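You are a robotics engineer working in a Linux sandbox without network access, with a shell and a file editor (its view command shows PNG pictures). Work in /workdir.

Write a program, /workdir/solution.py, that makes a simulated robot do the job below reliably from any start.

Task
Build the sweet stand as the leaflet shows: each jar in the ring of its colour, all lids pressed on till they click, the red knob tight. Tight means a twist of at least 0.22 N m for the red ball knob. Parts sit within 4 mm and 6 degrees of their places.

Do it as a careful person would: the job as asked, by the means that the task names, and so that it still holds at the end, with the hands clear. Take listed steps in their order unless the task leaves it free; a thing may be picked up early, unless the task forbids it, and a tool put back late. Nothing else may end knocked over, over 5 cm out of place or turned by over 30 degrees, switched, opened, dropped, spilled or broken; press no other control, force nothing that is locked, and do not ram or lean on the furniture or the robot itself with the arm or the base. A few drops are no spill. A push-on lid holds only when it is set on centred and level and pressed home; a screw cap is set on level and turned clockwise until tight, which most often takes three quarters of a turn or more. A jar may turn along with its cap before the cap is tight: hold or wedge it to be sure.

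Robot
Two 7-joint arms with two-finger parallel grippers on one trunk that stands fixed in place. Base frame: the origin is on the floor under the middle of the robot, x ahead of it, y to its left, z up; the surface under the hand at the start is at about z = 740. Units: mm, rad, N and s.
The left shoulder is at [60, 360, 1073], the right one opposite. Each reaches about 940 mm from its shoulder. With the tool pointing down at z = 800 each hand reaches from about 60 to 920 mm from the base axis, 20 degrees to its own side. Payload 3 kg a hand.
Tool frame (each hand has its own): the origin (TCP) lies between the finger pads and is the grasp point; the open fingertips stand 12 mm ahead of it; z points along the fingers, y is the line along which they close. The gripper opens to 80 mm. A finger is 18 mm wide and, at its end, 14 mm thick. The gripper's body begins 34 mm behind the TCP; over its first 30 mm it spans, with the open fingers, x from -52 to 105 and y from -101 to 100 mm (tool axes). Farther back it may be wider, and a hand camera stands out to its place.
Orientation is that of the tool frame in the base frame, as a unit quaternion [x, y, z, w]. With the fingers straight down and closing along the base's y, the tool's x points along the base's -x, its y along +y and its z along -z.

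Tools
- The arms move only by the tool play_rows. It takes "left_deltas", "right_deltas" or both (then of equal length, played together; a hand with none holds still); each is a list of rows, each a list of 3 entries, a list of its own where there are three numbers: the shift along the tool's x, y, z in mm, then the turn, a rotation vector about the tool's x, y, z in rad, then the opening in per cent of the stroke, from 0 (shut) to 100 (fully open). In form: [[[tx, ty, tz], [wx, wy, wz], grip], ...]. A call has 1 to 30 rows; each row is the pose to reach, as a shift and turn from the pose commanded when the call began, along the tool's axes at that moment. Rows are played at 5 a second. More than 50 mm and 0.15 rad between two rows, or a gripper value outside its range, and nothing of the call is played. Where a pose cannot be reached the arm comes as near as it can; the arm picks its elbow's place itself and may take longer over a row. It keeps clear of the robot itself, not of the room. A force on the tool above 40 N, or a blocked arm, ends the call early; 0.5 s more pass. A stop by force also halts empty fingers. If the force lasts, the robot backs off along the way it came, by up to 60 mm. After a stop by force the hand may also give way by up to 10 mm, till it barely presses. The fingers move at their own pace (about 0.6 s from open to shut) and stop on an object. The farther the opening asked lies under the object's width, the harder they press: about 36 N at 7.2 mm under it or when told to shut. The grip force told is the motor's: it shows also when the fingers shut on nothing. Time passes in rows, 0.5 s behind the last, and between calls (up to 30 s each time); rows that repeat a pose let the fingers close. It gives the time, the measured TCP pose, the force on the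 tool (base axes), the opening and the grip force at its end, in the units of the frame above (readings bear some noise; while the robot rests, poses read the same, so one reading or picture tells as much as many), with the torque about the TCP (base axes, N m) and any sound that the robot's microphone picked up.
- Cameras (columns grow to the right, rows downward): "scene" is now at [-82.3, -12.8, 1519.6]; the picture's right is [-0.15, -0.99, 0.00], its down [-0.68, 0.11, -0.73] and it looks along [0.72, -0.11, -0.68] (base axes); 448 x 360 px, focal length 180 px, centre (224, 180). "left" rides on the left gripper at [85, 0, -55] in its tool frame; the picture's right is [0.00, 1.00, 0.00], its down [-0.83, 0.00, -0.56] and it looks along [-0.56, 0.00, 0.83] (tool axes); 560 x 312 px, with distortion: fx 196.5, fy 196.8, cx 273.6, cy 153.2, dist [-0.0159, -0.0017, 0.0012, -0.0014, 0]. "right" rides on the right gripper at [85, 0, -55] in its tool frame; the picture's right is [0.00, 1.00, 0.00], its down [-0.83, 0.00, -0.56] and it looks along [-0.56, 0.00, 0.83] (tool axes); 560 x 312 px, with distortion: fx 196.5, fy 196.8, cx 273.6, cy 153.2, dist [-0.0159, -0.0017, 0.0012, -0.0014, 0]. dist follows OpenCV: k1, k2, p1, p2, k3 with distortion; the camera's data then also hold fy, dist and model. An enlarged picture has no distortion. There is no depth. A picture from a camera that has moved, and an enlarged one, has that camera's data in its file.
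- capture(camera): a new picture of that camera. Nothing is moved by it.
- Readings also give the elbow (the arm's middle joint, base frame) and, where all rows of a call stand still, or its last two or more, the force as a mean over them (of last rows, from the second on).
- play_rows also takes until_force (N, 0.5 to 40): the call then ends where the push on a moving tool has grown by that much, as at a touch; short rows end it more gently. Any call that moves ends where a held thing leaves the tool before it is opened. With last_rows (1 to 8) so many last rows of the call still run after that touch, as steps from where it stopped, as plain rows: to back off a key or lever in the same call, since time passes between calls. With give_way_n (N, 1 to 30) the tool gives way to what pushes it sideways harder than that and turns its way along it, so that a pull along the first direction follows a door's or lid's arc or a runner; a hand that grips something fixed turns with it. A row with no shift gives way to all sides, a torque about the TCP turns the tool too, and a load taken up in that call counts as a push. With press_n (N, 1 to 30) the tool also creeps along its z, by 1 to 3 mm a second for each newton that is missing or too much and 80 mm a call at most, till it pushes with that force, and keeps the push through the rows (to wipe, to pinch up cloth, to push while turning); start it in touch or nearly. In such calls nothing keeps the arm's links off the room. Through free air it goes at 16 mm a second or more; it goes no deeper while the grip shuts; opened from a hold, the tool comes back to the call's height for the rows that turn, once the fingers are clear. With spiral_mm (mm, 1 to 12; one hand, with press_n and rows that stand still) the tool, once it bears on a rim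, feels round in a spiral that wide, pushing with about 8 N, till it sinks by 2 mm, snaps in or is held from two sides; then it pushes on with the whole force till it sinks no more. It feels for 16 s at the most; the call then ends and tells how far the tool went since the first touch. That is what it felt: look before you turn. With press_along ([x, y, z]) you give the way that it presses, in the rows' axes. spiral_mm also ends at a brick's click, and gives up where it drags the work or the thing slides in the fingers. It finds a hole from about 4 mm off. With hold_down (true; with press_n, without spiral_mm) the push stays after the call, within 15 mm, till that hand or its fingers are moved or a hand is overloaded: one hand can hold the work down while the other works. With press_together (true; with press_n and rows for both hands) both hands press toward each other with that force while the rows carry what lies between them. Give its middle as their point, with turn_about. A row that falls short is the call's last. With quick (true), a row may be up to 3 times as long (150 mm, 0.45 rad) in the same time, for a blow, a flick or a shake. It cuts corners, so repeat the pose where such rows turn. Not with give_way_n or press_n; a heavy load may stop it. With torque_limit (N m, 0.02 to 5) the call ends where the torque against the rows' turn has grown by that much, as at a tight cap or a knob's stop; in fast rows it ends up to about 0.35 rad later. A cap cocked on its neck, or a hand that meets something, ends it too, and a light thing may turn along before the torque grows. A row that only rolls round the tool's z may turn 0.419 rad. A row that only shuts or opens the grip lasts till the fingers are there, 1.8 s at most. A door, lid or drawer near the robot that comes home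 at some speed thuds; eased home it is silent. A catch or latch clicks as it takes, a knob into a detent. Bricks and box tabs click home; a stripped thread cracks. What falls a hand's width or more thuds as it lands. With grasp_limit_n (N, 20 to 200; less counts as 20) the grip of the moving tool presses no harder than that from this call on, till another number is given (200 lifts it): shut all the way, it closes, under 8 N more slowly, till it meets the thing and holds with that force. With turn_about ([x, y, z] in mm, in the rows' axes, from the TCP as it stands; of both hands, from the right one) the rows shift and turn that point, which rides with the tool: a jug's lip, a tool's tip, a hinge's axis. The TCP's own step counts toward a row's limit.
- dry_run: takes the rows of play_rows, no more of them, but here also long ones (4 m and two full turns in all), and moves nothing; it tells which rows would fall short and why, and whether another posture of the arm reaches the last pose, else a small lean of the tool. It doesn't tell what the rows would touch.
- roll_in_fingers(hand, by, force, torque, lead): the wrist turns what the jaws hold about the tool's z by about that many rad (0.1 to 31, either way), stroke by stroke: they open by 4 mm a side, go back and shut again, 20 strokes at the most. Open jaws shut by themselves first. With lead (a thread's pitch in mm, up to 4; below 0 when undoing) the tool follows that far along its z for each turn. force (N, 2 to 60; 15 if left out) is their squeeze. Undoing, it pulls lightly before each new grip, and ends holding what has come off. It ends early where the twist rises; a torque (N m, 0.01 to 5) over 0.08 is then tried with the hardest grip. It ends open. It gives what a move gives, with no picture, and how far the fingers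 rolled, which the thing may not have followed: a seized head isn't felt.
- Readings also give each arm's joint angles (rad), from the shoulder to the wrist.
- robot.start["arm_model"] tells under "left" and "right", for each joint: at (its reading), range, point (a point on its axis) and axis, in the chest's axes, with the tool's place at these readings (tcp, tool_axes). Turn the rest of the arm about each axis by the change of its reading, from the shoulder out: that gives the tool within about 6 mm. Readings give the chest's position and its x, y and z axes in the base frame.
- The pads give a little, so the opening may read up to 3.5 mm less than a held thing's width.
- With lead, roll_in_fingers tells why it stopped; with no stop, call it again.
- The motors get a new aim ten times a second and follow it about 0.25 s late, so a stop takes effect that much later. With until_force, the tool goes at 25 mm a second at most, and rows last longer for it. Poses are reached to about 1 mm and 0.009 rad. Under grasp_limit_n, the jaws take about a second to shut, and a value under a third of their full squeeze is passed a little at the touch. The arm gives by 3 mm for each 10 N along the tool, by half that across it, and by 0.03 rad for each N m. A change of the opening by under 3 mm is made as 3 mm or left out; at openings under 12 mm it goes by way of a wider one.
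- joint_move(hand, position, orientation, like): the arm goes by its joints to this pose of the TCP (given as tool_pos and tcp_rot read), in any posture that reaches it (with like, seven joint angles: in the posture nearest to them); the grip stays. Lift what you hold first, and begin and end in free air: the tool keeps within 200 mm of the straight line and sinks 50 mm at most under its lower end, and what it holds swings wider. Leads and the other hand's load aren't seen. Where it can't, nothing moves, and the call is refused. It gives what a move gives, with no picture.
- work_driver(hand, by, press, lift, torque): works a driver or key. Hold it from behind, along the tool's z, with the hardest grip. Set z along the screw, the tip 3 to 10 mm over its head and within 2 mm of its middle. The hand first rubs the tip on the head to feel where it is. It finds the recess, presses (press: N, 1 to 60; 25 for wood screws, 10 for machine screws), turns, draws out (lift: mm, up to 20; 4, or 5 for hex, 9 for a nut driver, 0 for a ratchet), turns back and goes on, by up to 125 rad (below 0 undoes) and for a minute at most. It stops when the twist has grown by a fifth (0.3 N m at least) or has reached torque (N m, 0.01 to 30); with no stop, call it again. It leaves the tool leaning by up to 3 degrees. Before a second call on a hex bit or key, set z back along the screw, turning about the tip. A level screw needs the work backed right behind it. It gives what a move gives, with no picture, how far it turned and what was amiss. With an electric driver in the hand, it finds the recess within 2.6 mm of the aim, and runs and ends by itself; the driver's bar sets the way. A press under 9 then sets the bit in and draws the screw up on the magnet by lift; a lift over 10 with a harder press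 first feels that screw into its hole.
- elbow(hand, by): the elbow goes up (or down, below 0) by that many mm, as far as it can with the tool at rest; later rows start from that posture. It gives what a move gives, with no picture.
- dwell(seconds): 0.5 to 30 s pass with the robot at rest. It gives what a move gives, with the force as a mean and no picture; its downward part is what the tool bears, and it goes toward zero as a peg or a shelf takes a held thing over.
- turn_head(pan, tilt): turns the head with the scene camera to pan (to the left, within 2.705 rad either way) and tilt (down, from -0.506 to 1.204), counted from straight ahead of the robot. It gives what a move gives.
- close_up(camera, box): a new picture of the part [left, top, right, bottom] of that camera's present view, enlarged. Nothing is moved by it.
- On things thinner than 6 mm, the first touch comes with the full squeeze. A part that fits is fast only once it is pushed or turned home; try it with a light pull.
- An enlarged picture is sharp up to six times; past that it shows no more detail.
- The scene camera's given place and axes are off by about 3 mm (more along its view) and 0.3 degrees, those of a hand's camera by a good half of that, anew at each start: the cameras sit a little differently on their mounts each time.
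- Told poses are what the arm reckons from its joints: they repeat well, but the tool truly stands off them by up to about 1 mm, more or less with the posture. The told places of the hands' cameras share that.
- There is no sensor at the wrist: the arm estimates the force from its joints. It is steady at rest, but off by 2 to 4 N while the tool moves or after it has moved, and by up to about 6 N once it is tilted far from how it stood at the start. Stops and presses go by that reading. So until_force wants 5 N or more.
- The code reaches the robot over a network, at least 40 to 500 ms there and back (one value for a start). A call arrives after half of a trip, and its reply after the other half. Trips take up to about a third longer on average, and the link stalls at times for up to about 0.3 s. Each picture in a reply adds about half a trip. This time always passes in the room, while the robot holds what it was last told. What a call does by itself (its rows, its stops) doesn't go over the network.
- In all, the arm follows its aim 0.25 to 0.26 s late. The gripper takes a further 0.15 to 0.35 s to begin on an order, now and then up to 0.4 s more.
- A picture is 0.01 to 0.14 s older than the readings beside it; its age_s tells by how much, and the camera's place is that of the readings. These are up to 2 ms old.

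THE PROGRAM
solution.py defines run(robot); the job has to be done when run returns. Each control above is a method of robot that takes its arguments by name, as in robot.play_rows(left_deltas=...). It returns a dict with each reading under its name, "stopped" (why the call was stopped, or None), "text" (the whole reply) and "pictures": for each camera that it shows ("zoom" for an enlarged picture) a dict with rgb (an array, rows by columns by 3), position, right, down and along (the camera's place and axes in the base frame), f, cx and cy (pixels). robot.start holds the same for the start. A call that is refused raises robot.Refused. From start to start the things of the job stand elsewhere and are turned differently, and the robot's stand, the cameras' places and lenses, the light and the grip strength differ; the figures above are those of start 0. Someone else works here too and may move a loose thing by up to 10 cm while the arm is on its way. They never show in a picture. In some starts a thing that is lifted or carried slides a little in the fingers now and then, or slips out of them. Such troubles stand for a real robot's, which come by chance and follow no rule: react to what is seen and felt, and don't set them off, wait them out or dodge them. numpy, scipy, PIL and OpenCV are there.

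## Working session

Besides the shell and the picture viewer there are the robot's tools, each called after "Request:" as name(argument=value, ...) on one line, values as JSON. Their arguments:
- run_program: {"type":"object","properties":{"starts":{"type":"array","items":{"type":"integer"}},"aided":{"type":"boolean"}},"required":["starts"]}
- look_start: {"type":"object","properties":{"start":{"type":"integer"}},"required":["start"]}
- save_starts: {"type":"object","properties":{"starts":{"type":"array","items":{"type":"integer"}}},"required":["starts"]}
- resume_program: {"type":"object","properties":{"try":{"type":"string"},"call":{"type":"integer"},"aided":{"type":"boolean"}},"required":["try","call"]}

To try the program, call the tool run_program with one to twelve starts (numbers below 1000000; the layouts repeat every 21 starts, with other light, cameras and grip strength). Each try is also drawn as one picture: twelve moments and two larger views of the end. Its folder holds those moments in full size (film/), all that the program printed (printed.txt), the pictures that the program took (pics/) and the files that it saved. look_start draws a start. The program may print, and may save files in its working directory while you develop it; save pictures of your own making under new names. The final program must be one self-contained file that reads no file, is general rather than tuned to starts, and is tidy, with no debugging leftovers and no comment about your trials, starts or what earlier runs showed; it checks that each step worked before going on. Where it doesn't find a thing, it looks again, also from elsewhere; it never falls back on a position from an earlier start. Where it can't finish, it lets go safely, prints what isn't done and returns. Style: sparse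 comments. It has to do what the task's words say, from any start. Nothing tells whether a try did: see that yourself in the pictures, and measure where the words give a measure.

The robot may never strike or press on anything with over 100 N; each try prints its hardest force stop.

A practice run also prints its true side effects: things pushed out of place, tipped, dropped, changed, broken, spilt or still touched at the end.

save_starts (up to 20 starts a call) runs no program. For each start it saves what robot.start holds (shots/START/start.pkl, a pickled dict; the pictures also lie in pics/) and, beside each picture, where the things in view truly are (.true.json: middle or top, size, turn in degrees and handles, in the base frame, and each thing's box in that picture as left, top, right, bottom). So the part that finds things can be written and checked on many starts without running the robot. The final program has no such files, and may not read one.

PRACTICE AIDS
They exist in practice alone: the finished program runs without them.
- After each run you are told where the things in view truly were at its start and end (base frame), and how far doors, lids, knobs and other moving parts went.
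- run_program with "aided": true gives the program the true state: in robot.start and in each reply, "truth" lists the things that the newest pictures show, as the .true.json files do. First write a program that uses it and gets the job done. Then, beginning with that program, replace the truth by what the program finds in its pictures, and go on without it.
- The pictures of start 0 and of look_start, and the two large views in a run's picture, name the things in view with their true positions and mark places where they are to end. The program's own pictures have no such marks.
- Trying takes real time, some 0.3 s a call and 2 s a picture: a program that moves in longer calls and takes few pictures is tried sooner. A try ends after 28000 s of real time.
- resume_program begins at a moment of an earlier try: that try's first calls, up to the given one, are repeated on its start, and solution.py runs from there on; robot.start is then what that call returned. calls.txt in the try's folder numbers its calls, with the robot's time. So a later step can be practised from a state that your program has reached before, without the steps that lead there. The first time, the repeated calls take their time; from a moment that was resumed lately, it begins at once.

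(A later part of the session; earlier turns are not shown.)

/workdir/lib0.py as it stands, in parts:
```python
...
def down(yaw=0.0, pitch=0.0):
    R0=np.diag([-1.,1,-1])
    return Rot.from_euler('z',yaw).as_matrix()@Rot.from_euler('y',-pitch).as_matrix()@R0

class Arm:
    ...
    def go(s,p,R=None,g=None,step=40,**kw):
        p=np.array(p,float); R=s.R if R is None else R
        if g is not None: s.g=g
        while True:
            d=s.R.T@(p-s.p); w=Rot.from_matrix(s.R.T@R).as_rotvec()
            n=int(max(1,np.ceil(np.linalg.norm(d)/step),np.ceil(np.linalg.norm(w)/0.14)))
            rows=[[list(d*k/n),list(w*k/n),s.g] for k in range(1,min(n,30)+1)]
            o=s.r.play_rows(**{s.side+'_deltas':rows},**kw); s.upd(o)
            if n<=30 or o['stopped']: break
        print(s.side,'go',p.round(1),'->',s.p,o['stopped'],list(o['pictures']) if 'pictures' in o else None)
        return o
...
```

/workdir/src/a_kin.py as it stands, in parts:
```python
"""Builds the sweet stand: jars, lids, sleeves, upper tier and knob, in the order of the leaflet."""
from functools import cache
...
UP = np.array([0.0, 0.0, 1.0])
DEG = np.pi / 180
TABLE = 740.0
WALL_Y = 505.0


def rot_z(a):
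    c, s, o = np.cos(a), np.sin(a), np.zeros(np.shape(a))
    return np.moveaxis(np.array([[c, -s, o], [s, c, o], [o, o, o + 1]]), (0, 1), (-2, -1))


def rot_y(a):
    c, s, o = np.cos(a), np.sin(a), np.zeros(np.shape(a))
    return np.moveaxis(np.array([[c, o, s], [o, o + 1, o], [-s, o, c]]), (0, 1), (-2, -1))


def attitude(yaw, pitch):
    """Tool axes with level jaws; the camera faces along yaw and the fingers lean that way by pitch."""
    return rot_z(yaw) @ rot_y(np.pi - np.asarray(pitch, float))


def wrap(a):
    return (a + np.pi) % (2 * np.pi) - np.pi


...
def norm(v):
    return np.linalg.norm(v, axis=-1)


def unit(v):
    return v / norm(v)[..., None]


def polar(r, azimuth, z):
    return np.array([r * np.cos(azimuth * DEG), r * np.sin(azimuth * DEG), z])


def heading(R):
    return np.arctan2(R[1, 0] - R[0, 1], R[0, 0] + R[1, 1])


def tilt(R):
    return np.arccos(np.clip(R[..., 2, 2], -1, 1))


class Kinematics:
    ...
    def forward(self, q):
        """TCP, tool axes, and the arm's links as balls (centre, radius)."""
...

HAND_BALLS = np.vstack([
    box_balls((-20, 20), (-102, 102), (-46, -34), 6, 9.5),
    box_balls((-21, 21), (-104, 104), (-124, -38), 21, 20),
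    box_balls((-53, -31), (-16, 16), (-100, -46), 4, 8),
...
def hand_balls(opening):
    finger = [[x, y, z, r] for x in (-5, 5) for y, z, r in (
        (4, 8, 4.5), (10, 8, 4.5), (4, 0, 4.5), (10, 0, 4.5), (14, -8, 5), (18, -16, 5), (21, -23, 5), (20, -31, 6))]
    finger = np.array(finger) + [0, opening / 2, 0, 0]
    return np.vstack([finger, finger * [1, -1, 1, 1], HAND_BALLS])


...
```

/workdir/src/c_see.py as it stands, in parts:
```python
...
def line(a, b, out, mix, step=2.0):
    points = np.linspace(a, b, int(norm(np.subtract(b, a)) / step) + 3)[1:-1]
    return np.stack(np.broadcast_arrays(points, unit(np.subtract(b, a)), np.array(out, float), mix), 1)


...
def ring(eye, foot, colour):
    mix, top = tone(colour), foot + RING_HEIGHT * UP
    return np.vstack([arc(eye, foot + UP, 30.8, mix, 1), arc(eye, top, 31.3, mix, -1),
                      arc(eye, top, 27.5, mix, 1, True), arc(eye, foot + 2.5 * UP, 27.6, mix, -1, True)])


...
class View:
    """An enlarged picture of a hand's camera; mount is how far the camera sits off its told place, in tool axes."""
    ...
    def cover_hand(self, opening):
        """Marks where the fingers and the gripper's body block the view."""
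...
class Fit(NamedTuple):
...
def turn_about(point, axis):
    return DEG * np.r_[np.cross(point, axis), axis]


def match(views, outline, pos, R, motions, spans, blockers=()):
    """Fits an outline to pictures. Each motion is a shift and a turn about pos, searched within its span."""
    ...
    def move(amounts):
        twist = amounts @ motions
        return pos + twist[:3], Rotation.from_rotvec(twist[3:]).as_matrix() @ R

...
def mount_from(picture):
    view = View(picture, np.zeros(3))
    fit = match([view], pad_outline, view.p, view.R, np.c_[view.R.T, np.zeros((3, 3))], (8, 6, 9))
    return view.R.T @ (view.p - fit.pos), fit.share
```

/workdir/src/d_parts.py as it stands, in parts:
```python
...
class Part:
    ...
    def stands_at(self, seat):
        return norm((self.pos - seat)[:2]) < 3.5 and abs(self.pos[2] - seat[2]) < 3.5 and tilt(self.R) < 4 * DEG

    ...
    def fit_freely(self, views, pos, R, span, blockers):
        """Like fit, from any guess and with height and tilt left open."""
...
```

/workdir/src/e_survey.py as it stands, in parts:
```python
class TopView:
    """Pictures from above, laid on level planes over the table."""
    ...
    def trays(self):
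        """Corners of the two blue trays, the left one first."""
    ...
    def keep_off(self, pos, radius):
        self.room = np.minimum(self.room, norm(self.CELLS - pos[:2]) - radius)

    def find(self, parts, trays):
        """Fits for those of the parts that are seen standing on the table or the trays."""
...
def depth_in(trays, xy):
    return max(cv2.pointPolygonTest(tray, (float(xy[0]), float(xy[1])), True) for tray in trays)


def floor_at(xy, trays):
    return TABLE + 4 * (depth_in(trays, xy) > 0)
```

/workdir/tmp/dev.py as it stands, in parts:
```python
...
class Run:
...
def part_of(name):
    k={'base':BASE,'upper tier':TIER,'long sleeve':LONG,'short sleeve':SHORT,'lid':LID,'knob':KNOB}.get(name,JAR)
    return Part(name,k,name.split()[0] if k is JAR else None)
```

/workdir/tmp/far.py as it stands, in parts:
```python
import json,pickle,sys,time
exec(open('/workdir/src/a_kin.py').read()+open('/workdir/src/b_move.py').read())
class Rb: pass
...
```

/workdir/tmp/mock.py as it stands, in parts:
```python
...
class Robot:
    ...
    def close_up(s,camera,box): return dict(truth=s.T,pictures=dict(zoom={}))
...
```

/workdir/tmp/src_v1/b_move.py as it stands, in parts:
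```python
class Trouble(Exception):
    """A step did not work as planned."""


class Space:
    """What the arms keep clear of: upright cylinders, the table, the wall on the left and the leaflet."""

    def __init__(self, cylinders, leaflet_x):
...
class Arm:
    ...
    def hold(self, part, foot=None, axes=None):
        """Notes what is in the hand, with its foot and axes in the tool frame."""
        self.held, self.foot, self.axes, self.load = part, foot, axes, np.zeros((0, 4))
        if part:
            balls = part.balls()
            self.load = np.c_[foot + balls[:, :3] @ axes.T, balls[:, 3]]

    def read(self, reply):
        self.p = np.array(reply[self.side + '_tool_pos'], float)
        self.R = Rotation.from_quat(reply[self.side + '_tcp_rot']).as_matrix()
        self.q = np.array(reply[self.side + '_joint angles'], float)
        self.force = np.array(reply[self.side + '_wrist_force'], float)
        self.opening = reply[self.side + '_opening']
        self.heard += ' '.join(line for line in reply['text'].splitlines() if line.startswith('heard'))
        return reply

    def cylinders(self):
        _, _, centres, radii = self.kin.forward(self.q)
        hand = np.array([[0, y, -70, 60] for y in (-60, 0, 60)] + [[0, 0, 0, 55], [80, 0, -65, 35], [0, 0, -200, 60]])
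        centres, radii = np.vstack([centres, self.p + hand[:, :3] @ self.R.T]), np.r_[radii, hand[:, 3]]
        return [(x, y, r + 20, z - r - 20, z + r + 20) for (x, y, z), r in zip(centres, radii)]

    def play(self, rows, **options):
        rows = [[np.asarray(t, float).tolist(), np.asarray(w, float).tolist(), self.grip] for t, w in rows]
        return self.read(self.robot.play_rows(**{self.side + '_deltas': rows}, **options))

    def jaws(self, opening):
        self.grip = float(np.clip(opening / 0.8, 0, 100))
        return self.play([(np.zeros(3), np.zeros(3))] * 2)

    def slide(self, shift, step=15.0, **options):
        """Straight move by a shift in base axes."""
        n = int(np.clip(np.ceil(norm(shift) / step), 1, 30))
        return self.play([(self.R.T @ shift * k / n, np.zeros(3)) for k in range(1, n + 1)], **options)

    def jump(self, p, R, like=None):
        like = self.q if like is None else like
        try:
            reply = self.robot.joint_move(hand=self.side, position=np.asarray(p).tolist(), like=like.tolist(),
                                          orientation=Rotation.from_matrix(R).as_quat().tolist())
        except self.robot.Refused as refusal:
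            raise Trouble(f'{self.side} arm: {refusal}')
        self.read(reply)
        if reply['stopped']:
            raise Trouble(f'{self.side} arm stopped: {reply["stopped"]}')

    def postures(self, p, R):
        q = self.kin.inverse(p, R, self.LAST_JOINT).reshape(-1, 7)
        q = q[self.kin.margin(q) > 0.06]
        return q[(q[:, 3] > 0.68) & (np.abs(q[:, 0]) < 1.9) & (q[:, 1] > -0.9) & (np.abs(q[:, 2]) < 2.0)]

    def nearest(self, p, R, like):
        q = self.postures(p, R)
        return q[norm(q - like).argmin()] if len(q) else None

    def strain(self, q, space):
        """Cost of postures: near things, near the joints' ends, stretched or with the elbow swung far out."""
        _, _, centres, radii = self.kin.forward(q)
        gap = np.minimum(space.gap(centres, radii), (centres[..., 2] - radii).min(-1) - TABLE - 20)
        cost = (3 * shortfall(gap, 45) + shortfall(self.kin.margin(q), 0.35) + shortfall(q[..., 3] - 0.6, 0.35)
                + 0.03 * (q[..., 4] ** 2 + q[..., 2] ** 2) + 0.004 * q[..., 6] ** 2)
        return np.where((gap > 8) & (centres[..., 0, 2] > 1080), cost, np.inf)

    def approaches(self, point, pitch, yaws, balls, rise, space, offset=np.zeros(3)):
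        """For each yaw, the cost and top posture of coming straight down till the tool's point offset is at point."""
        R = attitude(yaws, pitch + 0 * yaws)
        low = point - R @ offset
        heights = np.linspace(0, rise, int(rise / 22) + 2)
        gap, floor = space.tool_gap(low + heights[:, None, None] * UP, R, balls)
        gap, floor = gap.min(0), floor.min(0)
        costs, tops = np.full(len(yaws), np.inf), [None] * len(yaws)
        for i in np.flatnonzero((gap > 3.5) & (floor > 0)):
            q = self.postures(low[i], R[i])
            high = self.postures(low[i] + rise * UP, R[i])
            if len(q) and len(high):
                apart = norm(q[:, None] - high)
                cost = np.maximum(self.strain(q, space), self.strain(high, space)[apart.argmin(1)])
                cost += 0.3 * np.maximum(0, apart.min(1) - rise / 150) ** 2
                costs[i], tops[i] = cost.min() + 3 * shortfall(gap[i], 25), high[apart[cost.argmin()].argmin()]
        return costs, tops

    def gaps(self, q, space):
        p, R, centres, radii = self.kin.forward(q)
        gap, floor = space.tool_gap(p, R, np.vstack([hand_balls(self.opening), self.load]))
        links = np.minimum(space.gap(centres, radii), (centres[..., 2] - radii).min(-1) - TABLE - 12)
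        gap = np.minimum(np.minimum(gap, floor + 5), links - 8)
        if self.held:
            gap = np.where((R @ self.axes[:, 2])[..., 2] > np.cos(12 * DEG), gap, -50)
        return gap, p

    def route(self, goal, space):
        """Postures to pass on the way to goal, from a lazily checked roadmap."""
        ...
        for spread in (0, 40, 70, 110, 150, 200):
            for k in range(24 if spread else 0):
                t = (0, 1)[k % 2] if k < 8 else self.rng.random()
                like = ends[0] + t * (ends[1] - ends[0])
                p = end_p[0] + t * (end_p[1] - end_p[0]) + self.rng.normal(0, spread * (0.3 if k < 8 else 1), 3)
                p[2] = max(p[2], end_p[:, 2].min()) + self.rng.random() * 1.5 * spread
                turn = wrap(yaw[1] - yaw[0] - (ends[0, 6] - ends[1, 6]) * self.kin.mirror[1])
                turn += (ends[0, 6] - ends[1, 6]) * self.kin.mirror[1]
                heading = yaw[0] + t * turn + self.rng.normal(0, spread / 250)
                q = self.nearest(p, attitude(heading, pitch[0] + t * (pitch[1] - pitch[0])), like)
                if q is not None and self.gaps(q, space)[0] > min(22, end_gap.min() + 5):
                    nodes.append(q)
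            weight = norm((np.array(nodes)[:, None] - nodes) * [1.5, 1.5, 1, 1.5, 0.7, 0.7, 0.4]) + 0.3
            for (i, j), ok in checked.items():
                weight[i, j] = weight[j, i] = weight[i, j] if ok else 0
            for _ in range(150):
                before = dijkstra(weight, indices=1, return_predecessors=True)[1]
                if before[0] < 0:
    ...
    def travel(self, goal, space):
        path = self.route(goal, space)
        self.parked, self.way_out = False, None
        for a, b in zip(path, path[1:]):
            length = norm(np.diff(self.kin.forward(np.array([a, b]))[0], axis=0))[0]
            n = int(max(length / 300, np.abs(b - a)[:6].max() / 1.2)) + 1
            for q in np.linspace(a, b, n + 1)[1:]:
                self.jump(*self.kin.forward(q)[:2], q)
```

```bash
cd /workdir && export OPENBLAS_NUM_THREADS=1; python3 - <<'E'
def sub(path, pairs):
    s=open(path).read()
    for a,b in pairs:
        assert s.count(a)==1,(path,a,s.count(a))
        s=s.replace(a,b)
    open(path,'w').write(s)
s=open('src/b_move.py').read()
i=s.index("    def read(self, reply):"); j=s.index("    def cylinders(self):")
s=s[:i]+'''    def foot_pos(self):
        return self.p + self.R @ self.foot

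    def read(self, reply):
        self.p = np.array(reply[self.side + '_tool_pos'], float)
        self.R = Rotation.from_quat(reply[self.side + '_tcp_rot']).as_matrix()
        self.q = np.array(reply[self.side + '_joint angles'], float)
        self.force = np.array(reply[self.side + '_wrist_force'], float)
        self.opening = reply[self.side + '_opening']
        self.heard += ' '.join(line for line in reply['text'].splitlines() if line.startswith('heard'))
        part = self.held
        if part:
            part.pos, part.R = self.foot_pos(), self.R @ self.axes
            if abs(self.opening - part.kind.width) > 3:
                part.astray = True
                self.hold(None)
                raise Trouble(f'the {part.name} slipped out')
        return reply

    def call(self, tool, **arguments):
        try:
            return self.read(tool(**arguments))
        except self.robot.Refused as refusal:
            raise Refusal(f'{self.side} arm: {refusal}') from None

'''+s[j:]
i=s.index("    def play(self, rows"); j=s.index("    def postures(self")
s=s[:i]+'''    def play(self, rows, **options):
        rows = [[np.asarray(t, float).tolist(), np.asarray(w, float).tolist(), self.grip] for t, w in rows]
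        return self.call(self.robot.play_rows, **{self.side + '_deltas': rows}, **options)

    def stay(self, rows=2, **options):
        return self.play([(np.zeros(3), np.zeros(3))] * rows, **options)

    def jaws(self, opening):
        self.grip = float(np.clip(opening / 0.8, 0, 100))
        self.stay()

    def slide(self, shift, step=15.0, **options):
        """Straight move by a shift in base axes."""
        n = int(np.clip(np.ceil(norm(shift) / step), 1, 30))
        return self.play([(self.R.T @ shift * k / n, np.zeros(3)) for k in range(1, n + 1)], **options)

    def roll(self, angle, **options):
        n = int(np.clip(np.ceil(abs(angle) / 0.14), 1, 30))
        return self.play([(np.zeros(3), angle * k / n * UP) for k in range(1, n + 1)], **options)

    def jump(self, p, R, like=None):
        like = self.q if like is None else like
        reply = self.call(self.robot.joint_move, hand=self.side, position=np.asarray(p).tolist(), like=like.tolist(),
                          orientation=Rotation.from_matrix(R).as_quat().tolist())
        if reply['stopped']:
            raise Trouble(f'{self.side} arm {reply["stopped"]}')

    def swing(self, q, halvings=2):
        try:
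            self.jump(*self.kin.forward(q)[:2], q)
        except Refusal:
            if not halvings:
                raise
            self.swing((self.q + q) / 2, halvings - 1)
            self.swing(q, halvings - 1)

    def back_out(self):
        """Rises straight to the height from which the hand came down."""
        if self.way_out is not None and self.way_out > self.p[2] + 2:
            if self.slide((self.way_out - self.p[2]) * UP, 10)['stopped']:
                self.stay()
                raise Trouble(f'the {self.side} hand was stopped on its way up')
        self.way_out = None

'''+s[j:]
open('src/b_move.py','w').write(s)
sub('src/b_move.py',[('''    """A step did not work as planned."""
''','''    """A step did not work as planned."""


class Refusal(Trouble):
    """The robot would not make a move."""
'''),
('''    def approaches(self, point, pitch, yaws, balls, rise, space, offset=np.zeros(3)):
        """For each yaw, the cost and top posture of coming straight down till the tool's point offset is at point."""
        R = attitude(yaws, pitch + 0 * yaws)
        low = point - R @ offset
''','''    def approaches(self, point, pitch, opening, rise, space):
        """For each yaw, the cost and top posture of coming straight down till the pads are at point."""
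        R, balls = attitude(YAWS, pitch + 0 * YAWS), hand_balls(opening)
        low = point - R @ PAD
'''),
("np.full(len(yaws), np.inf), [None] * len(yaws)","np.full(len(YAWS), np.inf), [None] * len(YAWS)"),
("            gap = np.where((R @ self.axes[:, 2])[..., 2] > np.cos(12 * DEG), gap, -50)\n",
 "            gap = np.where(tilt(R @ self.axes) < max(12 * DEG, tilt(self.R @ self.axes) + 8 * DEG), gap, -50)\n"),
("                heading = yaw[0] + t * turn + self.rng.normal(0, spread / 250)\n                q = self.nearest(p, attitude(heading,",
 "                facing = yaw[0] + t * turn + self.rng.normal(0, spread / 250)\n                q = self.nearest(p, attitude(facing,"),
("""        path = self.route(goal, space)
        self.parked, self.way_out = False, None
""","""        path = self.route(goal, space)
        self.parked = False
"""),
("                self.jump(*self.kin.forward(q)[:2], q)\n" if False else "            for q in np.linspace(a, b, n + 1)[1:]:\n                self.jump(*self.kin.forward(q)[:2], q)","            for q in np.linspace(a, b, n + 1)[1:]:\n                self.swing(q)"),
("\n\nHAND_BALLS = np.vstack([","\n\nHAND_BALLS = np.vstack([") ] [:-1])
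sub('src/a_kin.py',[("WALL_Y = 505.0\n","WALL_Y = 505.0\nPAD = np.array([0.0, 0.0, 6.0])\nYAWS = np.arange(-180, 180, 5) * DEG\n")])
E
cat > src/f_job.py <<'E'


HOVER = 90.0
SIDESTEPS = [np.zeros(3)] + [polar(r, a + turn, 0) for r, turn in ((1.6, 0), (2.8, 30), (3.2, 0)) for a in range(0, 360, 60)]
LOOKOUTS = {'left': [(660, 330, 180), (820, 230, 180), (660, 120, 180), (810, 30, 170)],
            'right': [(660, -560, 180), (820, -440, 180), (660, -310, 180), (800, -130, -170), (640, -50, -170)]}
PARKING = {'left': (430, 300, 1080), 'right': (430, -480, 1080)}
TWIST, THREAD_PITCH = 0.38, 1.25


class Stance(NamedTuple):
    """How the hand stands before it comes straight down."""
    yaw: float
    pitch: float
    posture: np.ndarray

    @property
    def R(self):
        return attitude(self.yaw, self.pitch)


def grasp_height(kind, pitch):
    return kind.grip + max(0, 9 * abs(np.sin(pitch)) + 6 * np.cos(pitch) - 7.5)


class Scene:
    """Knows where the parts are, and looks for them."""

    def __init__(self, robot):
        self.robot = robot
        self.left, self.right = self.arms = Arm(robot, 'left'), Arm(robot, 'right')
        self.base, self.rod = Part('base', BASE), Part('rod', ROD)
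        self.tier, self.knob = Part('upper tier', TIER), Part('knob', KNOB)
        self.long, self.short = Part('long sleeve', LONG), Part('short sleeve', SHORT)
        self.jars = {colour: Part(colour + ' jar', JAR, colour) for colour in COLOURS}
        self.lids = [Part('lid', LID) for _ in COLOURS]
        self.parts = [self.base, self.rod, self.tier, self.long, self.short, self.knob, *self.jars.values(), *self.lids]
        self.trays, self.pegs, self.leaflet_x = [], {}, 860.0
        self.rng = np.random.default_rng(0)

    def cylinders(self, *skip):
        return [c for part in self.parts if part.pos is not None and part not in skip for c in part.cylinders()]

    def space(self, arm, *skip):
        other = self.left if arm is self.right else self.right
        unseen = [] if self.base.on_stand else [(760, -170, 110, TABLE, 1015), (780, 150, 200, TABLE, 875)]
        return Space(self.cylinders(arm.held, *skip) + [*self.pegs.values()] + unseen + other.cylinders(), self.leaflet_x)

    def go(self, arm, poses):
        """Goes to the easiest of these poses of the tool; tells whether there was one within reach."""
        space = self.space(arm)
        postures = np.vstack([arm.postures(p, R) for p, R in poses])
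        if not len(postures):
            return False
        cost = arm.strain(postures, space) + 0.05 * norm(postures - arm.q)
        for i in cost.argsort()[:200]:
            if np.isfinite(cost[i]) and arm.gaps(postures[i], space)[0] > 10:
                arm.travel(postures[i], space)
                return True
        return False

    def park(self, arm):
        if not arm.parked:
            arm.parked = self.go(arm, [(np.array(PARKING[arm.side]), attitude(yaw * DEG, 0.0)) for yaw in (-30, 0, 30)])

    def call_on(self, arm):
        self.park(self.left if arm is self.right else self.right)

    def picture(self, arm, box):
        return self.robot.close_up(camera=arm.side, box=[int(round(edge)) for edge in box])['pictures']['zoom']

    def calibrate(self, arm):
        """Finds how the camera sits on the hand, from the pads of the open fingers."""
        mount, share = mount_from(self.picture(arm, (134, 156, 414, 312)))
        if share > 0.5:
            arm.mount = mount

    def look(self, arm, points, margin):
        """An enlarged view of these points and a margin round them, with the fingers masked."""
        d = (np.array(points) - arm.p - arm.R @ CAMERA) @ arm.R @ CAMERA_AXES
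        depth = np.maximum(d[:, 2:], 40)
        pixels, pad = PICTURE / 2 - [6, 3] + FOCAL * d[:, :2] / depth, FOCAL * margin / depth
        low, high = np.maximum((pixels - pad).min(0), 0), np.minimum((pixels + pad).max(0), PICTURE)
        size = PICTURE * np.clip(max(*((high - low) / PICTURE), FOCAL / depth.min() / 3.8), 0.2, 1)
        corner = np.clip((low + high - size) / 2, 0, PICTURE - size)
        view = View(self.picture(arm, np.r_[corner, corner + size]), arm.mount)
        view.cover_hand(arm.opening)
        return view

    def inspect(self, arm, point, distance=150.0, margin=50, aside=np.zeros(3)):
        """A view of the point from steeply above."""
        self.call_on(arm)
        turns = [attitude(yaw, pitch * DEG) for yaw in YAWS[::6] for pitch in (-20, 0)]
        for height in (distance, distance + 70, distance + 140):
            eye = CAMERA + height * unit(np.array([-0.2, 0, 1]))
            if self.go(arm, [(point + aside - R @ eye, R) for R in turns]):
                return self.look(arm, [point], margin)
        raise Trouble('no place to look from')

    def move_stand(self, pos, R):
        if not self.base.on_stand:
            self.base.pos = self.rod.pos = pos
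            self.base.on_stand = self.rod.on_stand = True
        origin, turn = self.base.pos, R @ self.base.R.T
        for part in self.parts:
            if part.on_stand:
                part.pos, part.R = pos + turn @ (part.pos - origin), turn @ part.R

    def locate(self, part, view, span):
        """Measures where a part stands; one that is hidden from this view keeps its place."""
        fit = part.fit([view], span, self.cylinders(part))
        if fit.in_view and fit.share < max(0.25, 0.45 - 0.07 * part.misses):
            part.misses += 1
            part.astray = part.on_stand and part.kind not in (BASE, ROD)
            raise Trouble(f'the {part.name} is not where it was')
        if part is self.base:
            self.move_stand(fit.pos, fit.R)
        else:
            part.pos, part.R = fit.pos, fit.R

    def overview(self, spread):
        views = []
        for arm in self.arms:
            self.call_on(arm)
            for x, y, yaw in LOOKOUTS[arm.side]:
                R = attitude(yaw * DEG, -24 * DEG)
                eye = np.r_[[x, y] + self.rng.uniform(-spread, spread, 2), 1180]
                if self.go(arm, [(eye - R @ CAMERA, R)]):
                    views.append(View(self.picture(arm, (82, 0, 466, 214)), arm.mount))
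        return views

    def survey(self):
        """Finds the trays, the base and the parts beside it from above; new and moved ones anywhere on the table."""
        parts = [part for part in self.parts if part is self.base or not (part.on_stand or part.astray or part is self.rod)]
        for spread in (15 * self.base.on_stand, 40, 40):
            top = TopView(self.overview(spread))
            self.trays = self.trays if len(self.trays) == 2 else top.trays()
            if len(self.trays) < 2:
                continue
            self.leaflet_x = self.trays[1][:, 0].max() + 15
            parts = [part for part in parts if part.pos is None or part.fit(top.views, 3, self.cylinders(part)).share < 0.5]
            for part in self.parts:
                if part.pos is not None and part not in parts and not part.astray:
                    top.keep_off(part.pos, part.radius)
            for part, fit in top.find(parts, self.trays).items():
                parts.remove(part)
                if part is not self.base:
                    part.pos, part.R = fit.pos, fit.R
                elif not part.on_stand or norm(fit.pos - part.pos) > 4:
                    self.move_stand(fit.pos, fit.R)
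                if part.kind in (LONG, SHORT):
                    self.pegs.setdefault(part, (*part.pos[:2], 6, TABLE, TABLE + 35))
            if all(part.pos is not None for part in parts):
                break
        if not self.base.on_stand:
            raise Trouble('the trays and the base are not found')
        for part in parts:
            part.astray = part.pos is not None and part is not self.base

    def levels(self, part, xy):
        """Heights at which a fallen part may lie about here."""
        tops = [top - 4 for x, y, r, _, top in self.cylinders(part) if r > 20 and norm(xy - (x, y)) < r + 15]
        on_base = norm(xy - self.base.pos[:2]) < self.base.radius - 20
        return np.unique(np.round(tops + [TABLE + 4] * (not on_base)))

    def search(self, part):
        """Looks closely round the last place of a part, on the stand as well as beside it."""
        last, part.astray = part.pos, False
        near_seat = part.seat is not None and norm((last - part.seat)[:2]) < 60
        middle = np.r_[last[:2], part.seat[2] if near_seat else TABLE] + part.height / 2 * UP
        arm = self.left if last[1] > 50 else self.right
        views = [self.inspect(arm, middle, 230, 75 + part.radius, polar(70, azimuth, 0)) for azimuth in (180, 70, -70)]
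        others = [other for other in self.parts if other.kind is part.kind and other is not part and other.pos is not None]
        tiles = sorted((30 * np.array([i, j]) for i in range(-3, 4) for j in range(-3, 4) if np.hypot(i, j) < 3.1), key=norm)
        guesses = [(part.seat, 6)] * near_seat
        guesses += [(np.r_[last[:2] + tile, z], 16) for tile in tiles for z in self.levels(part, last[:2] + tile)]
        best = Fit(last, part.R, 0.0)
        for pos, span in guesses:
            fit = part.fit_freely(views, pos, rot_z(heading(part.R)), span, self.cylinders(part))
            if fit.share > best.share and all(norm(fit.pos - other.pos) > 20 for other in others):
                best = fit
            if best.share > 0.58:
                break
        if best.share < 0.45:
            if not part.fitted:
                part.pos, part.on_stand = None, False
            raise Trouble(f'the {part.name} is not found')
        part.pos, part.R = best.pos, best.R if tilt(best.R) > 3 * DEG else rot_z(heading(best.R))
        part.on_stand = part.pos[2] > TABLE + 25 and norm((part.pos - self.base.pos)[:2]) < self.base.radius


class Handling(Scene):
    """Takes parts, carries them and puts them down."""

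    def put_stances(self, arm, part, goal, rise, support=None):
        """A function that gives, for a pitch, each yaw's cost and posture for putting the part at goal."""
        space, kind = self.space(arm, part, support), part.kind
        return cache(lambda pitch: arm.approaches(goal + grasp_height(kind, pitch) * UP, pitch, kind.width + 10, rise, space))

    def plan(self, arm, part, pos, R, pitches, put_stances):
        """The best stances for taking the part from a pose and for putting it upright, or None."""
        kind, best, least = part.kind, None, np.inf
        axis = R[:, 2] @ rot_z(YAWS)
        lean, rise = np.arctan2(axis[:, 0], axis[:, 2]), kind.rise if pos[2] > TABLE + 25 else HOVER
        turn = round(wrap(heading(self.base.R) - heading(R)) / (YAWS[1] - YAWS[0]))
        for pitch in np.array(pitches) * DEG:
            put, put_q = put_stances(pitch)
            if np.isinf(put.min()):
                continue
            grasp = pos + grasp_height(kind, pitch) * R[:, 2]
            take, take_q = arm.approaches(grasp, pitch - lean, kind.wide, rise, self.space(arm, part))
            take += 25 * axis[:, 1] ** 2
            take[take > 2.5 + part.misses] = np.inf
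            i, j = take.argmin(), put.argmin()
            if kind is TIER:
                i = (take + np.roll(put, -turn)).argmin()
                j = (i + turn) % len(YAWS)
            cost = take[i] + put[j] + (pitch - pitches[0] * DEG) ** 2 / 2
            if cost < least:
                best, least = (Stance(YAWS[i], pitch - lean[i], take_q[i]), Stance(YAWS[j], pitch, put_q[j])), cost
            if least < 0.3:
                break
        return best

    def come_over(self, arm, stance):
        arm.travel(stance.posture, self.space(arm))
        arm.way_out = arm.p[2]

    def reach_round(self, arm, part, stance, height):
        """Brings the open fingers round the part at a height over its foot, looking at it on the way."""
        planned, steep = part.pos, stance.pitch < 45 * DEG
        self.call_on(arm)
        arm.jaws(part.kind.wide)
        if not steep:
            self.locate(part, self.inspect(arm, part.pos + part.height * part.R[:, 2]), 10)
        self.come_over(arm, stance)
        for attempt in range(4):
            before, span = part.pos, 5 if attempt else 10
            view = self.look(arm, [part.pos, part.pos + part.height * part.R[:, 2]], part.radius + span)
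            self.locate(part, view, span if steep else 2)
            if norm(part.pos - planned) > 12:
                raise Trouble(f'the {part.name} has shifted')
            goal = part.pos + height * part.R[:, 2] - stance.R @ PAD + arm.p - view.p
            arm.jump(goal + 24 * UP, stance.R)
            if attempt and norm(part.pos - before) < 2.5:
                break
        arm.slide(goal - arm.p, 4, until_force=9)
        if norm(goal - arm.p) > 3:
            part.astray = True
            raise Trouble(f'the fingers met something at the {part.name}')
        return goal

    def take(self, arm, part, plan):
        """Takes the part and carries it over its goal."""
        take, put = plan
        height = grasp_height(part.kind, put.pitch)
        goal = self.reach_round(arm, part, take, height)
        axis = take.R.T @ part.R[:, 2]
        axes = Rotation.align_vectors([axis * [1, 0, 1]], [axis])[0].as_matrix() @ take.R.T @ part.R
        foot = arm.R.T @ (goal + take.R @ (PAD - height * axes[:, 2]) - arm.p) * [1, 0, 1]
        arm.jaws(0)
        if abs(arm.opening - part.kind.width) > 2.5:
            part.astray = part.on_stand
            raise Trouble(f'the {part.name} is not in the fingers')
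        arm.hold(part, foot, axes)
        part.on_stand, arm.heard = False, ''
        arm.back_out()
        self.come_over(arm, put)

    def check_hold(self, arm, view):
        """Measures how the held part sits in the fingers, in which it may have slid."""
        part, pos, R = arm.held, view.p + view.R @ arm.foot, view.R @ arm.axes
        across, best = view.R[:, 1], None
        swing = turn_about(view.p + view.R @ PAD - pos, across)
        motions = [np.r_[np.cross(across, UP), 0, 0, 0], Z, swing, np.r_[across, 0, 0, 0], TURN][:4 + (part.kind is TIER)]
        for slid in (0, 4, 8, 12):
            spans = (3, 3, 2 + slid / 3, 0.7, 2)[:len(motions)]
            fit = match([view], part.outline, pos - slid * UP, R, motions, spans, self.cylinders(part))
            if best is None or fit.share > max(best.share + 0.1, 0.55):
                best = fit
            if best.share > 0.72:
                break
        if best.share > 0.5:
            arm.hold(part, view.R.T @ (best.pos - view.p), view.R.T @ best.R)
            part.pos = best.pos

    def levelled(self, arm, R):
        """These tool axes, turned so that the held part stands upright, and the tier in line with the base."""
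        lean = np.cross(R @ arm.axes[:, 2], UP) @ R[:, 1]
        R = R @ rot_y(lean) if abs(lean) > 1.2 * DEG else R
        turn = wrap(heading(self.base.R) - heading(R @ arm.axes))
        return rot_z(turn) @ R if arm.held is self.tier and abs(turn) < 12 * DEG else R

    def sink(self, arm, z, step=1.2, force=6):
        """Lowers the held part till its foot is at z or it touches; tells how far above z it is."""
        for _ in range(8):
            drop = arm.foot_pos()[2] - z
            if drop < 1 or arm.slide(-min(drop, 30 * step) * UP, step, until_force=force)['stopped'] or drop <= 30 * step:
                break
        return arm.foot_pos()[2] - z

    def height_over(self, arm, z):
        foot = arm.foot_pos()
        self.check_hold(arm, self.look(arm, [foot, foot + arm.held.height * UP], arm.held.radius + 12))
        return arm.foot_pos()[2] - z

    def line_up(self, R, mark, span, seat, height, depth=0):
        """Brings the held part's foot to a height over seat(), which follows the mark as it is seen."""
        arm, part = self.right, self.right.held
        for span in (span, 3):
            foot = arm.foot_pos()
            view = self.look(arm, [foot + part.height * UP, foot, seat() - depth * UP], part.radius + span + 8)
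            self.check_hold(arm, view)
            if mark:
                self.locate(mark, view, span)
            R, part.seat = self.levelled(arm, R), seat()
            arm.jump(arm.p + seat() + height * UP - view.p - R @ arm.R.T @ view.R @ arm.foot, R)
        return R

    def enter(self, arm, R, z, slack):
        """Lowers the held part to z; where it catches higher than slack, tries again a little to the side."""
        start = arm.foot_pos()
        for sidestep in SIDESTEPS:
            if sidestep.any():
                arm.slide((start[2] - arm.foot_pos()[2]) * UP)
                arm.jump(start + sidestep - R @ arm.foot, R)
            if self.sink(arm, z) < slack or self.height_over(arm, z) < slack:
                return
        raise Trouble(f'the {arm.held.name} does not go in')

    def release(self, arm, pos, on_stand=True):
        part = arm.held
        part.pos, part.R, part.on_stand = pos, rot_z(heading(part.R)), on_stand
        arm.hold(None)
        arm.jaws(part.kind.width + 10)

    def free_spots(self, part):
        """Places on and between the trays where the part may stand for a while, the handiest first."""
        hull = [cv2.convexHull(np.vstack(self.trays))]
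        others = np.array(self.cylinders(part) + [*self.pegs.values()])
        spots = []
        for xy in TopView.CELLS[::10, ::10].reshape(-1, 2):
            room = min(abs(depth_in(self.trays, xy)) + 10, depth_in(hull, xy) + 10, (norm(others[:, :2] - xy) - others[:, 2]).min())
            if room > part.radius + 22:
                spots.append((norm(xy - (600, -40)) - 3 * min(room - part.radius, 60), np.r_[xy, floor_at(xy, self.trays)]))
        chosen = []
        for _, spot in sorted(spots, key=lambda entry: entry[0]):
            if all(norm(spot - other) > 45 for other in chosen):
                chosen.append(spot)
        return chosen[:12]

    def set_down(self, arm, spot, R):
        self.height_over(arm, spot[2])
        R = self.levelled(arm, R)
        arm.jump(spot + 18 * UP - R @ arm.foot, R)
        if self.sink(arm, spot[2] - 12) > 26:
            raise Trouble(f'no room for the {arm.held.name}')
        self.release(arm, np.r_[arm.foot_pos()[:2], spot[2]], on_stand=False)
        arm.back_out()

    def put_aside(self, arm):
        part = arm.held
        pitch = np.arctan2(-arm.axes[0, 2], -arm.axes[2, 2]) * -1
        turn = wrap(heading(self.base.R) - heading(part.R) + np.arctan2(-arm.R[0, 1], arm.R[1, 1]) - YAWS)
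        for spot in self.rng.permutation(self.free_spots(part)[:4]).tolist() + self.free_spots(part)[4:]:
            cost, postures = self.put_stances(arm, part, np.array(spot), HOVER)(pitch)
            i = (cost + (part is self.tier) * 3 * turn ** 2).argmin()
            if np.isfinite(cost[i]):
                stance = Stance(YAWS[i], pitch, postures[i])
                self.come_over(arm, stance)
                return self.set_down(arm, np.array(spot), stance.R)
        raise Trouble(f'no place to put the {part.name} down')

    def fetch(self, candidates, seat, support=None):
        """Carries the first of these parts that the right arm can fit over seat; one out of its reach is moved first."""
        candidates = [part for part in candidates if part.pos is not None]
        if not candidates:
            raise Trouble('a part is missing')
        self.call_on(self.right)
        kind = candidates[0].kind
        stances = self.put_stances(self.right, candidates[0], seat, kind.rise, support)

        def direct(part):
            plan = self.plan(self.right, part, part.pos, part.R, kind.pitches, stances)
            if plan:
                part.seat = seat
                self.take(self.right, part, plan)
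                return plan[1].R

        for part in candidates:
            R = direct(part)
            if R is not None:
                return R
        for part in candidates:
            spots = [spot for spot in self.free_spots(part)]
            for spot in (spot for spot in spots if self.plan(self.right, part, spot, self.base.R, kind.pitches, stances)):
                for arm in self.arms if part.pos[1] > -150 else self.arms[1:]:
                    self.call_on(arm)
                    plan = self.plan(arm, part, part.pos, part.R, (0, 10, 20, 30, 40, -20), self.put_stances(arm, part, spot, HOVER))
                    if plan:
                        self.take(arm, part, plan)
                        self.set_down(arm, spot, plan[1].R)
                        self.call_on(self.right)
                        R = direct(part)
                        if R is None:
                            raise Trouble(f'the {part.name} is still out of reach')
                        return R
                self.call_on(self.right)
            part.misses += 1
        raise Trouble(f'no way to fetch the {part.name}')

    def free_hands(self):
        for arm in self.arms:
            if arm.held:
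                arm.stay()
                arm.back_out()
                self.put_aside(arm)
            elif arm.grip == 0:
                arm.jaws(arm.opening + 12)
            arm.back_out()


class Job(Handling):
    """The steps of the leaflet. Each may be begun again after a setback."""

    def seat_jar(self, jar):
        arm, plate = self.right, self.base if jar.colour in LOWER else self.tier

        def seat():
            return plate.ring(jar.colour)

        if not (jar.on_stand and jar.stands_at(seat())):
            R = self.line_up(self.fetch([jar], seat()), plate, 10, seat, RING_HEIGHT + 6)
            self.enter(arm, R, seat()[2] - 4, 8)
            self.release(arm, seat())
            arm.back_out()
            self.locate(jar, self.look(arm, [jar.pos, jar.pos + 40 * UP], 36), 3)
        jar.pos, jar.R, jar.fitted = np.r_[jar.pos[:2], seat()[2]], np.eye(3), True

    def close_jar(self, jar):
        arm = self.right

        def seat():
            return jar.pos + LID_SEAT * UP

        if any(lid.fitted and norm(lid.pos - seat()) < 15 for lid in self.lids):
            return
        lids = [lid for lid in self.lids if not lid.fitted and lid.pos is not None]
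        lids.sort(key=lambda lid: (not lid.on_stand, -norm(lid.pos - arm.kin.shoulder)))
        R = self.line_up(self.fetch(lids, seat(), jar), jar, 3, seat, 15, LID_SEAT - 15)
        self.enter(arm, R, seat()[2] - 4, 9)
        for force in (20, 26, 30):
            if 'snap' not in arm.heard:
                arm.stay(8, press_n=force, press_along=(-arm.R[2]).tolist())
        if 'snap' not in arm.heard:
            arm.slide(-4 * UP, 0.3, until_force=9)
        if 'snap' not in arm.heard:
            raise Trouble(f'no click from the lid of the {jar.name}')
        arm.held.fitted = True
        self.release(arm, seat())
        arm.back_out()

    def over_rod(self, part):
        """Fetches the part and lines it up just over the rod's tip."""
        mark = {SHORT: self.rod, KNOB: self.short}.get(part.kind)

        def tip():
            return self.rod.pos + ROD_TOP * UP

        if not mark and not part.on_stand:
            self.locate(self.rod, self.inspect(self.right, tip()), 5)
        R = self.line_up(self.fetch([part], self.rod.pos + STACK[part.kind] * UP), mark, 4, tip, 6, 25 if mark else 0)
        part.seat = self.rod.pos + STACK[part.kind] * UP
        return R

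    def in_place(self, part):
        turned = abs(wrap(heading(part.R) - heading(self.base.R))) if part is self.tier else 0
        return part.on_stand and part.stands_at(self.rod.pos + STACK[part.kind] * UP) and turned < 3.5 * DEG

    def thread(self, part):
        arm = self.right
        if not self.in_place(part):
            R = self.over_rod(part)
            self.enter(arm, R, self.rod.pos[2] + ROD_TOP - 22, 3)
            self.sink(arm, part.seat[2] + 16, 4, 12)
            if not 4 < self.sink(arm, part.seat[2] - 10) < 25:
                raise Trouble(f'the {part.name} does not come to rest at its height')
            self.release(arm, part.seat)
            arm.back_out()
            self.locate(part, self.inspect(arm, part.pos + part.height * UP, 140 + part.radius, 30 + part.radius), 3)
            if not self.in_place(part):
                raise Trouble(f'the {part.name} is off its place')
        part.pos, part.fitted = np.r_[part.pos[:2], self.rod.pos[2] + STACK[part.kind]], True

    def start_knob(self, knob):
        """Turns the knob onto its thread, till it holds against a light pull."""
        if knob.fitted:
            return
        arm = self.right
        self.over_rod(knob)
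        start, tip = arm.foot_pos(), self.rod.pos[2] + ROD_TOP
        for sidestep in SIDESTEPS[:1] + SIDESTEPS[7:13]:
            arm.roll(-1.2 - arm.q[6])
            arm.jump(start + sidestep - arm.R @ arm.foot, arm.R)
            if self.sink(arm, tip - 7) > 2:
                arm.roll(2.8, press_n=5)
                low = arm.p[2]
                for _ in range(2):
                    arm.slide(6 * UP, 0.4, until_force=7)
                if arm.p[2] < low + 2:
                    knob.fitted = True
                    self.release(arm, np.r_[self.rod.pos[:2], tip - 2])
                    return arm.back_out()
            arm.slide((start[2] - arm.foot_pos()[2]) * UP)
        raise Trouble('the knob does not take the thread')

    def tighten(self, knob):
        arm = self.right
        cost, postures = self.put_stances(arm, knob, knob.pos, KNOB.rise)(0.0)
        if np.isinf(cost.min()):
            raise Trouble('the knob is out of reach')
        self.reach_round(arm, knob, Stance(YAWS[cost.argmin()], 0.0, postures[cost.argmin()]), KNOB.grip)
        rolled, stops = 0, 0
        for _ in range(6):
            reply = arm.call(self.robot.roll_in_fingers, hand=arm.side, by=20, force=20, torque=TWIST, lead=THREAD_PITCH)
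            rolled += reply['fingers rolled']
            stops = stops + 1 if 'rose to the torque' in reply['text'] else 0
            if stops > (rolled < 20):
                knob.pos = self.rod.pos + STACK[KNOB] * UP
                arm.jaws(KNOB.wide)
                return arm.back_out()
        raise Trouble('the knob does not come tight')

    def recover(self):
        self.free_hands()
        self.survey()
        for part in self.parts:
            if part.astray:
                self.search(part)

    def build(self):
        """Works through the steps; tells what is left undone."""
        lower, upper = ([self.jars[colour] for colour in rings] for rings in (LOWER, UPPER))
        stages = [(self.seat_jar, lower, 'in its ring'), (self.close_jar, lower, 'closed'),
                  *[(self.thread, [part], 'on the rod') for part in (self.long, self.tier, self.short)],
                  (self.start_knob, [self.knob], 'on the rod'), (self.tighten, [self.knob], 'tight'),
                  (self.seat_jar, upper, 'in its ring'), (self.close_jar, upper, 'closed')]
        todo = [(step, part, state) for step, parts, state in stages for part in parts]
        for arm in self.arms:
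            self.calibrate(arm)
        setbacks, unsure = 0, True
        while todo and setbacks < 6:
            step, part, _ = todo[0]
            try:
                if unsure:
                    self.recover()
                unsure = False
                step(part)
                todo, setbacks = todo[1:], 0
            except Trouble as trouble:
                print('setback:', trouble)
                setbacks, unsure = setbacks + 1, True
        return [f'the {part.name} is not {state}' for _, part, state in todo]

    def withdraw(self):
        """Clears both hands; what cannot be put aside is lowered where it is."""
        try:
            self.free_hands()
        except Trouble:
            for arm in self.arms:
                if arm.held:
                    arm.way_out = arm.p[2]
                    self.sink(arm, TABLE - 10, 3, 8)
                    self.release(arm, arm.foot_pos(), on_stand=False)
            self.free_hands()
        for arm in self.arms:
            self.park(arm)


def run(robot):
    job = Job(robot)
    undone = job.build()
    try:
        job.withdraw()
    except Trouble as trouble:
        print('while withdrawing:', trouble)
    print('Not done: ' + '; '.join(undone) if undone else 'The stand is built.')
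E
python3 - <<'E'
exec(open('/workdir/tmp/dev.py').read())
for p in (-45,0,20,55):
    R=attitude(0.7,p*DEG); axes=R.T@rot_z(0.3)
    print(p,np.arctan2(-axes[0,2],-axes[2,2])/DEG, np.arctan2(axes[0,2],-axes[2,2])/DEG, np.arctan2(-R[0,1],R[1,1]))
# lean sign
Rp=rot_z(0.7)@rot_y(10*DEG); axis=Rp[:,2]@rot_z(np.array([0.7])); lean=np.arctan2(axis[:,0],axis[:,2]); print(axis,lean/DEG)
Rt=attitude(0.7,20*DEG-lean[0]); axes=Rt.T@Rp; print(attitude(0.2,20*DEG)@axes[:,2])
print(heading(rot_z(2.5))); 
r=Run('012_start7')
import re
print([l for l in open('/workdir/runs/012_start7/printed.txt') if 'rolled' in l])
E
grep -rn "rolled" exp*.py lib0.py runs/00[3-9]*/printed.txt | head -5
```

```text
-45 -44.99999999999999 44.99999999999999 0.7
0 7.016709298534876e-15 -7.016709298534876e-15 0.7
20 20.000000000000007 -20.000000000000007 0.7
55 54.99999999999999 -54.99999999999999 0.7
[[0.17 0.   0.98]] [10.]
[-0. -0.  1.]
2.5
['fingers rolled: 12.008\n', 'fingers rolled: 12.008\n', 'fingers rolled: 9.687\n']
```

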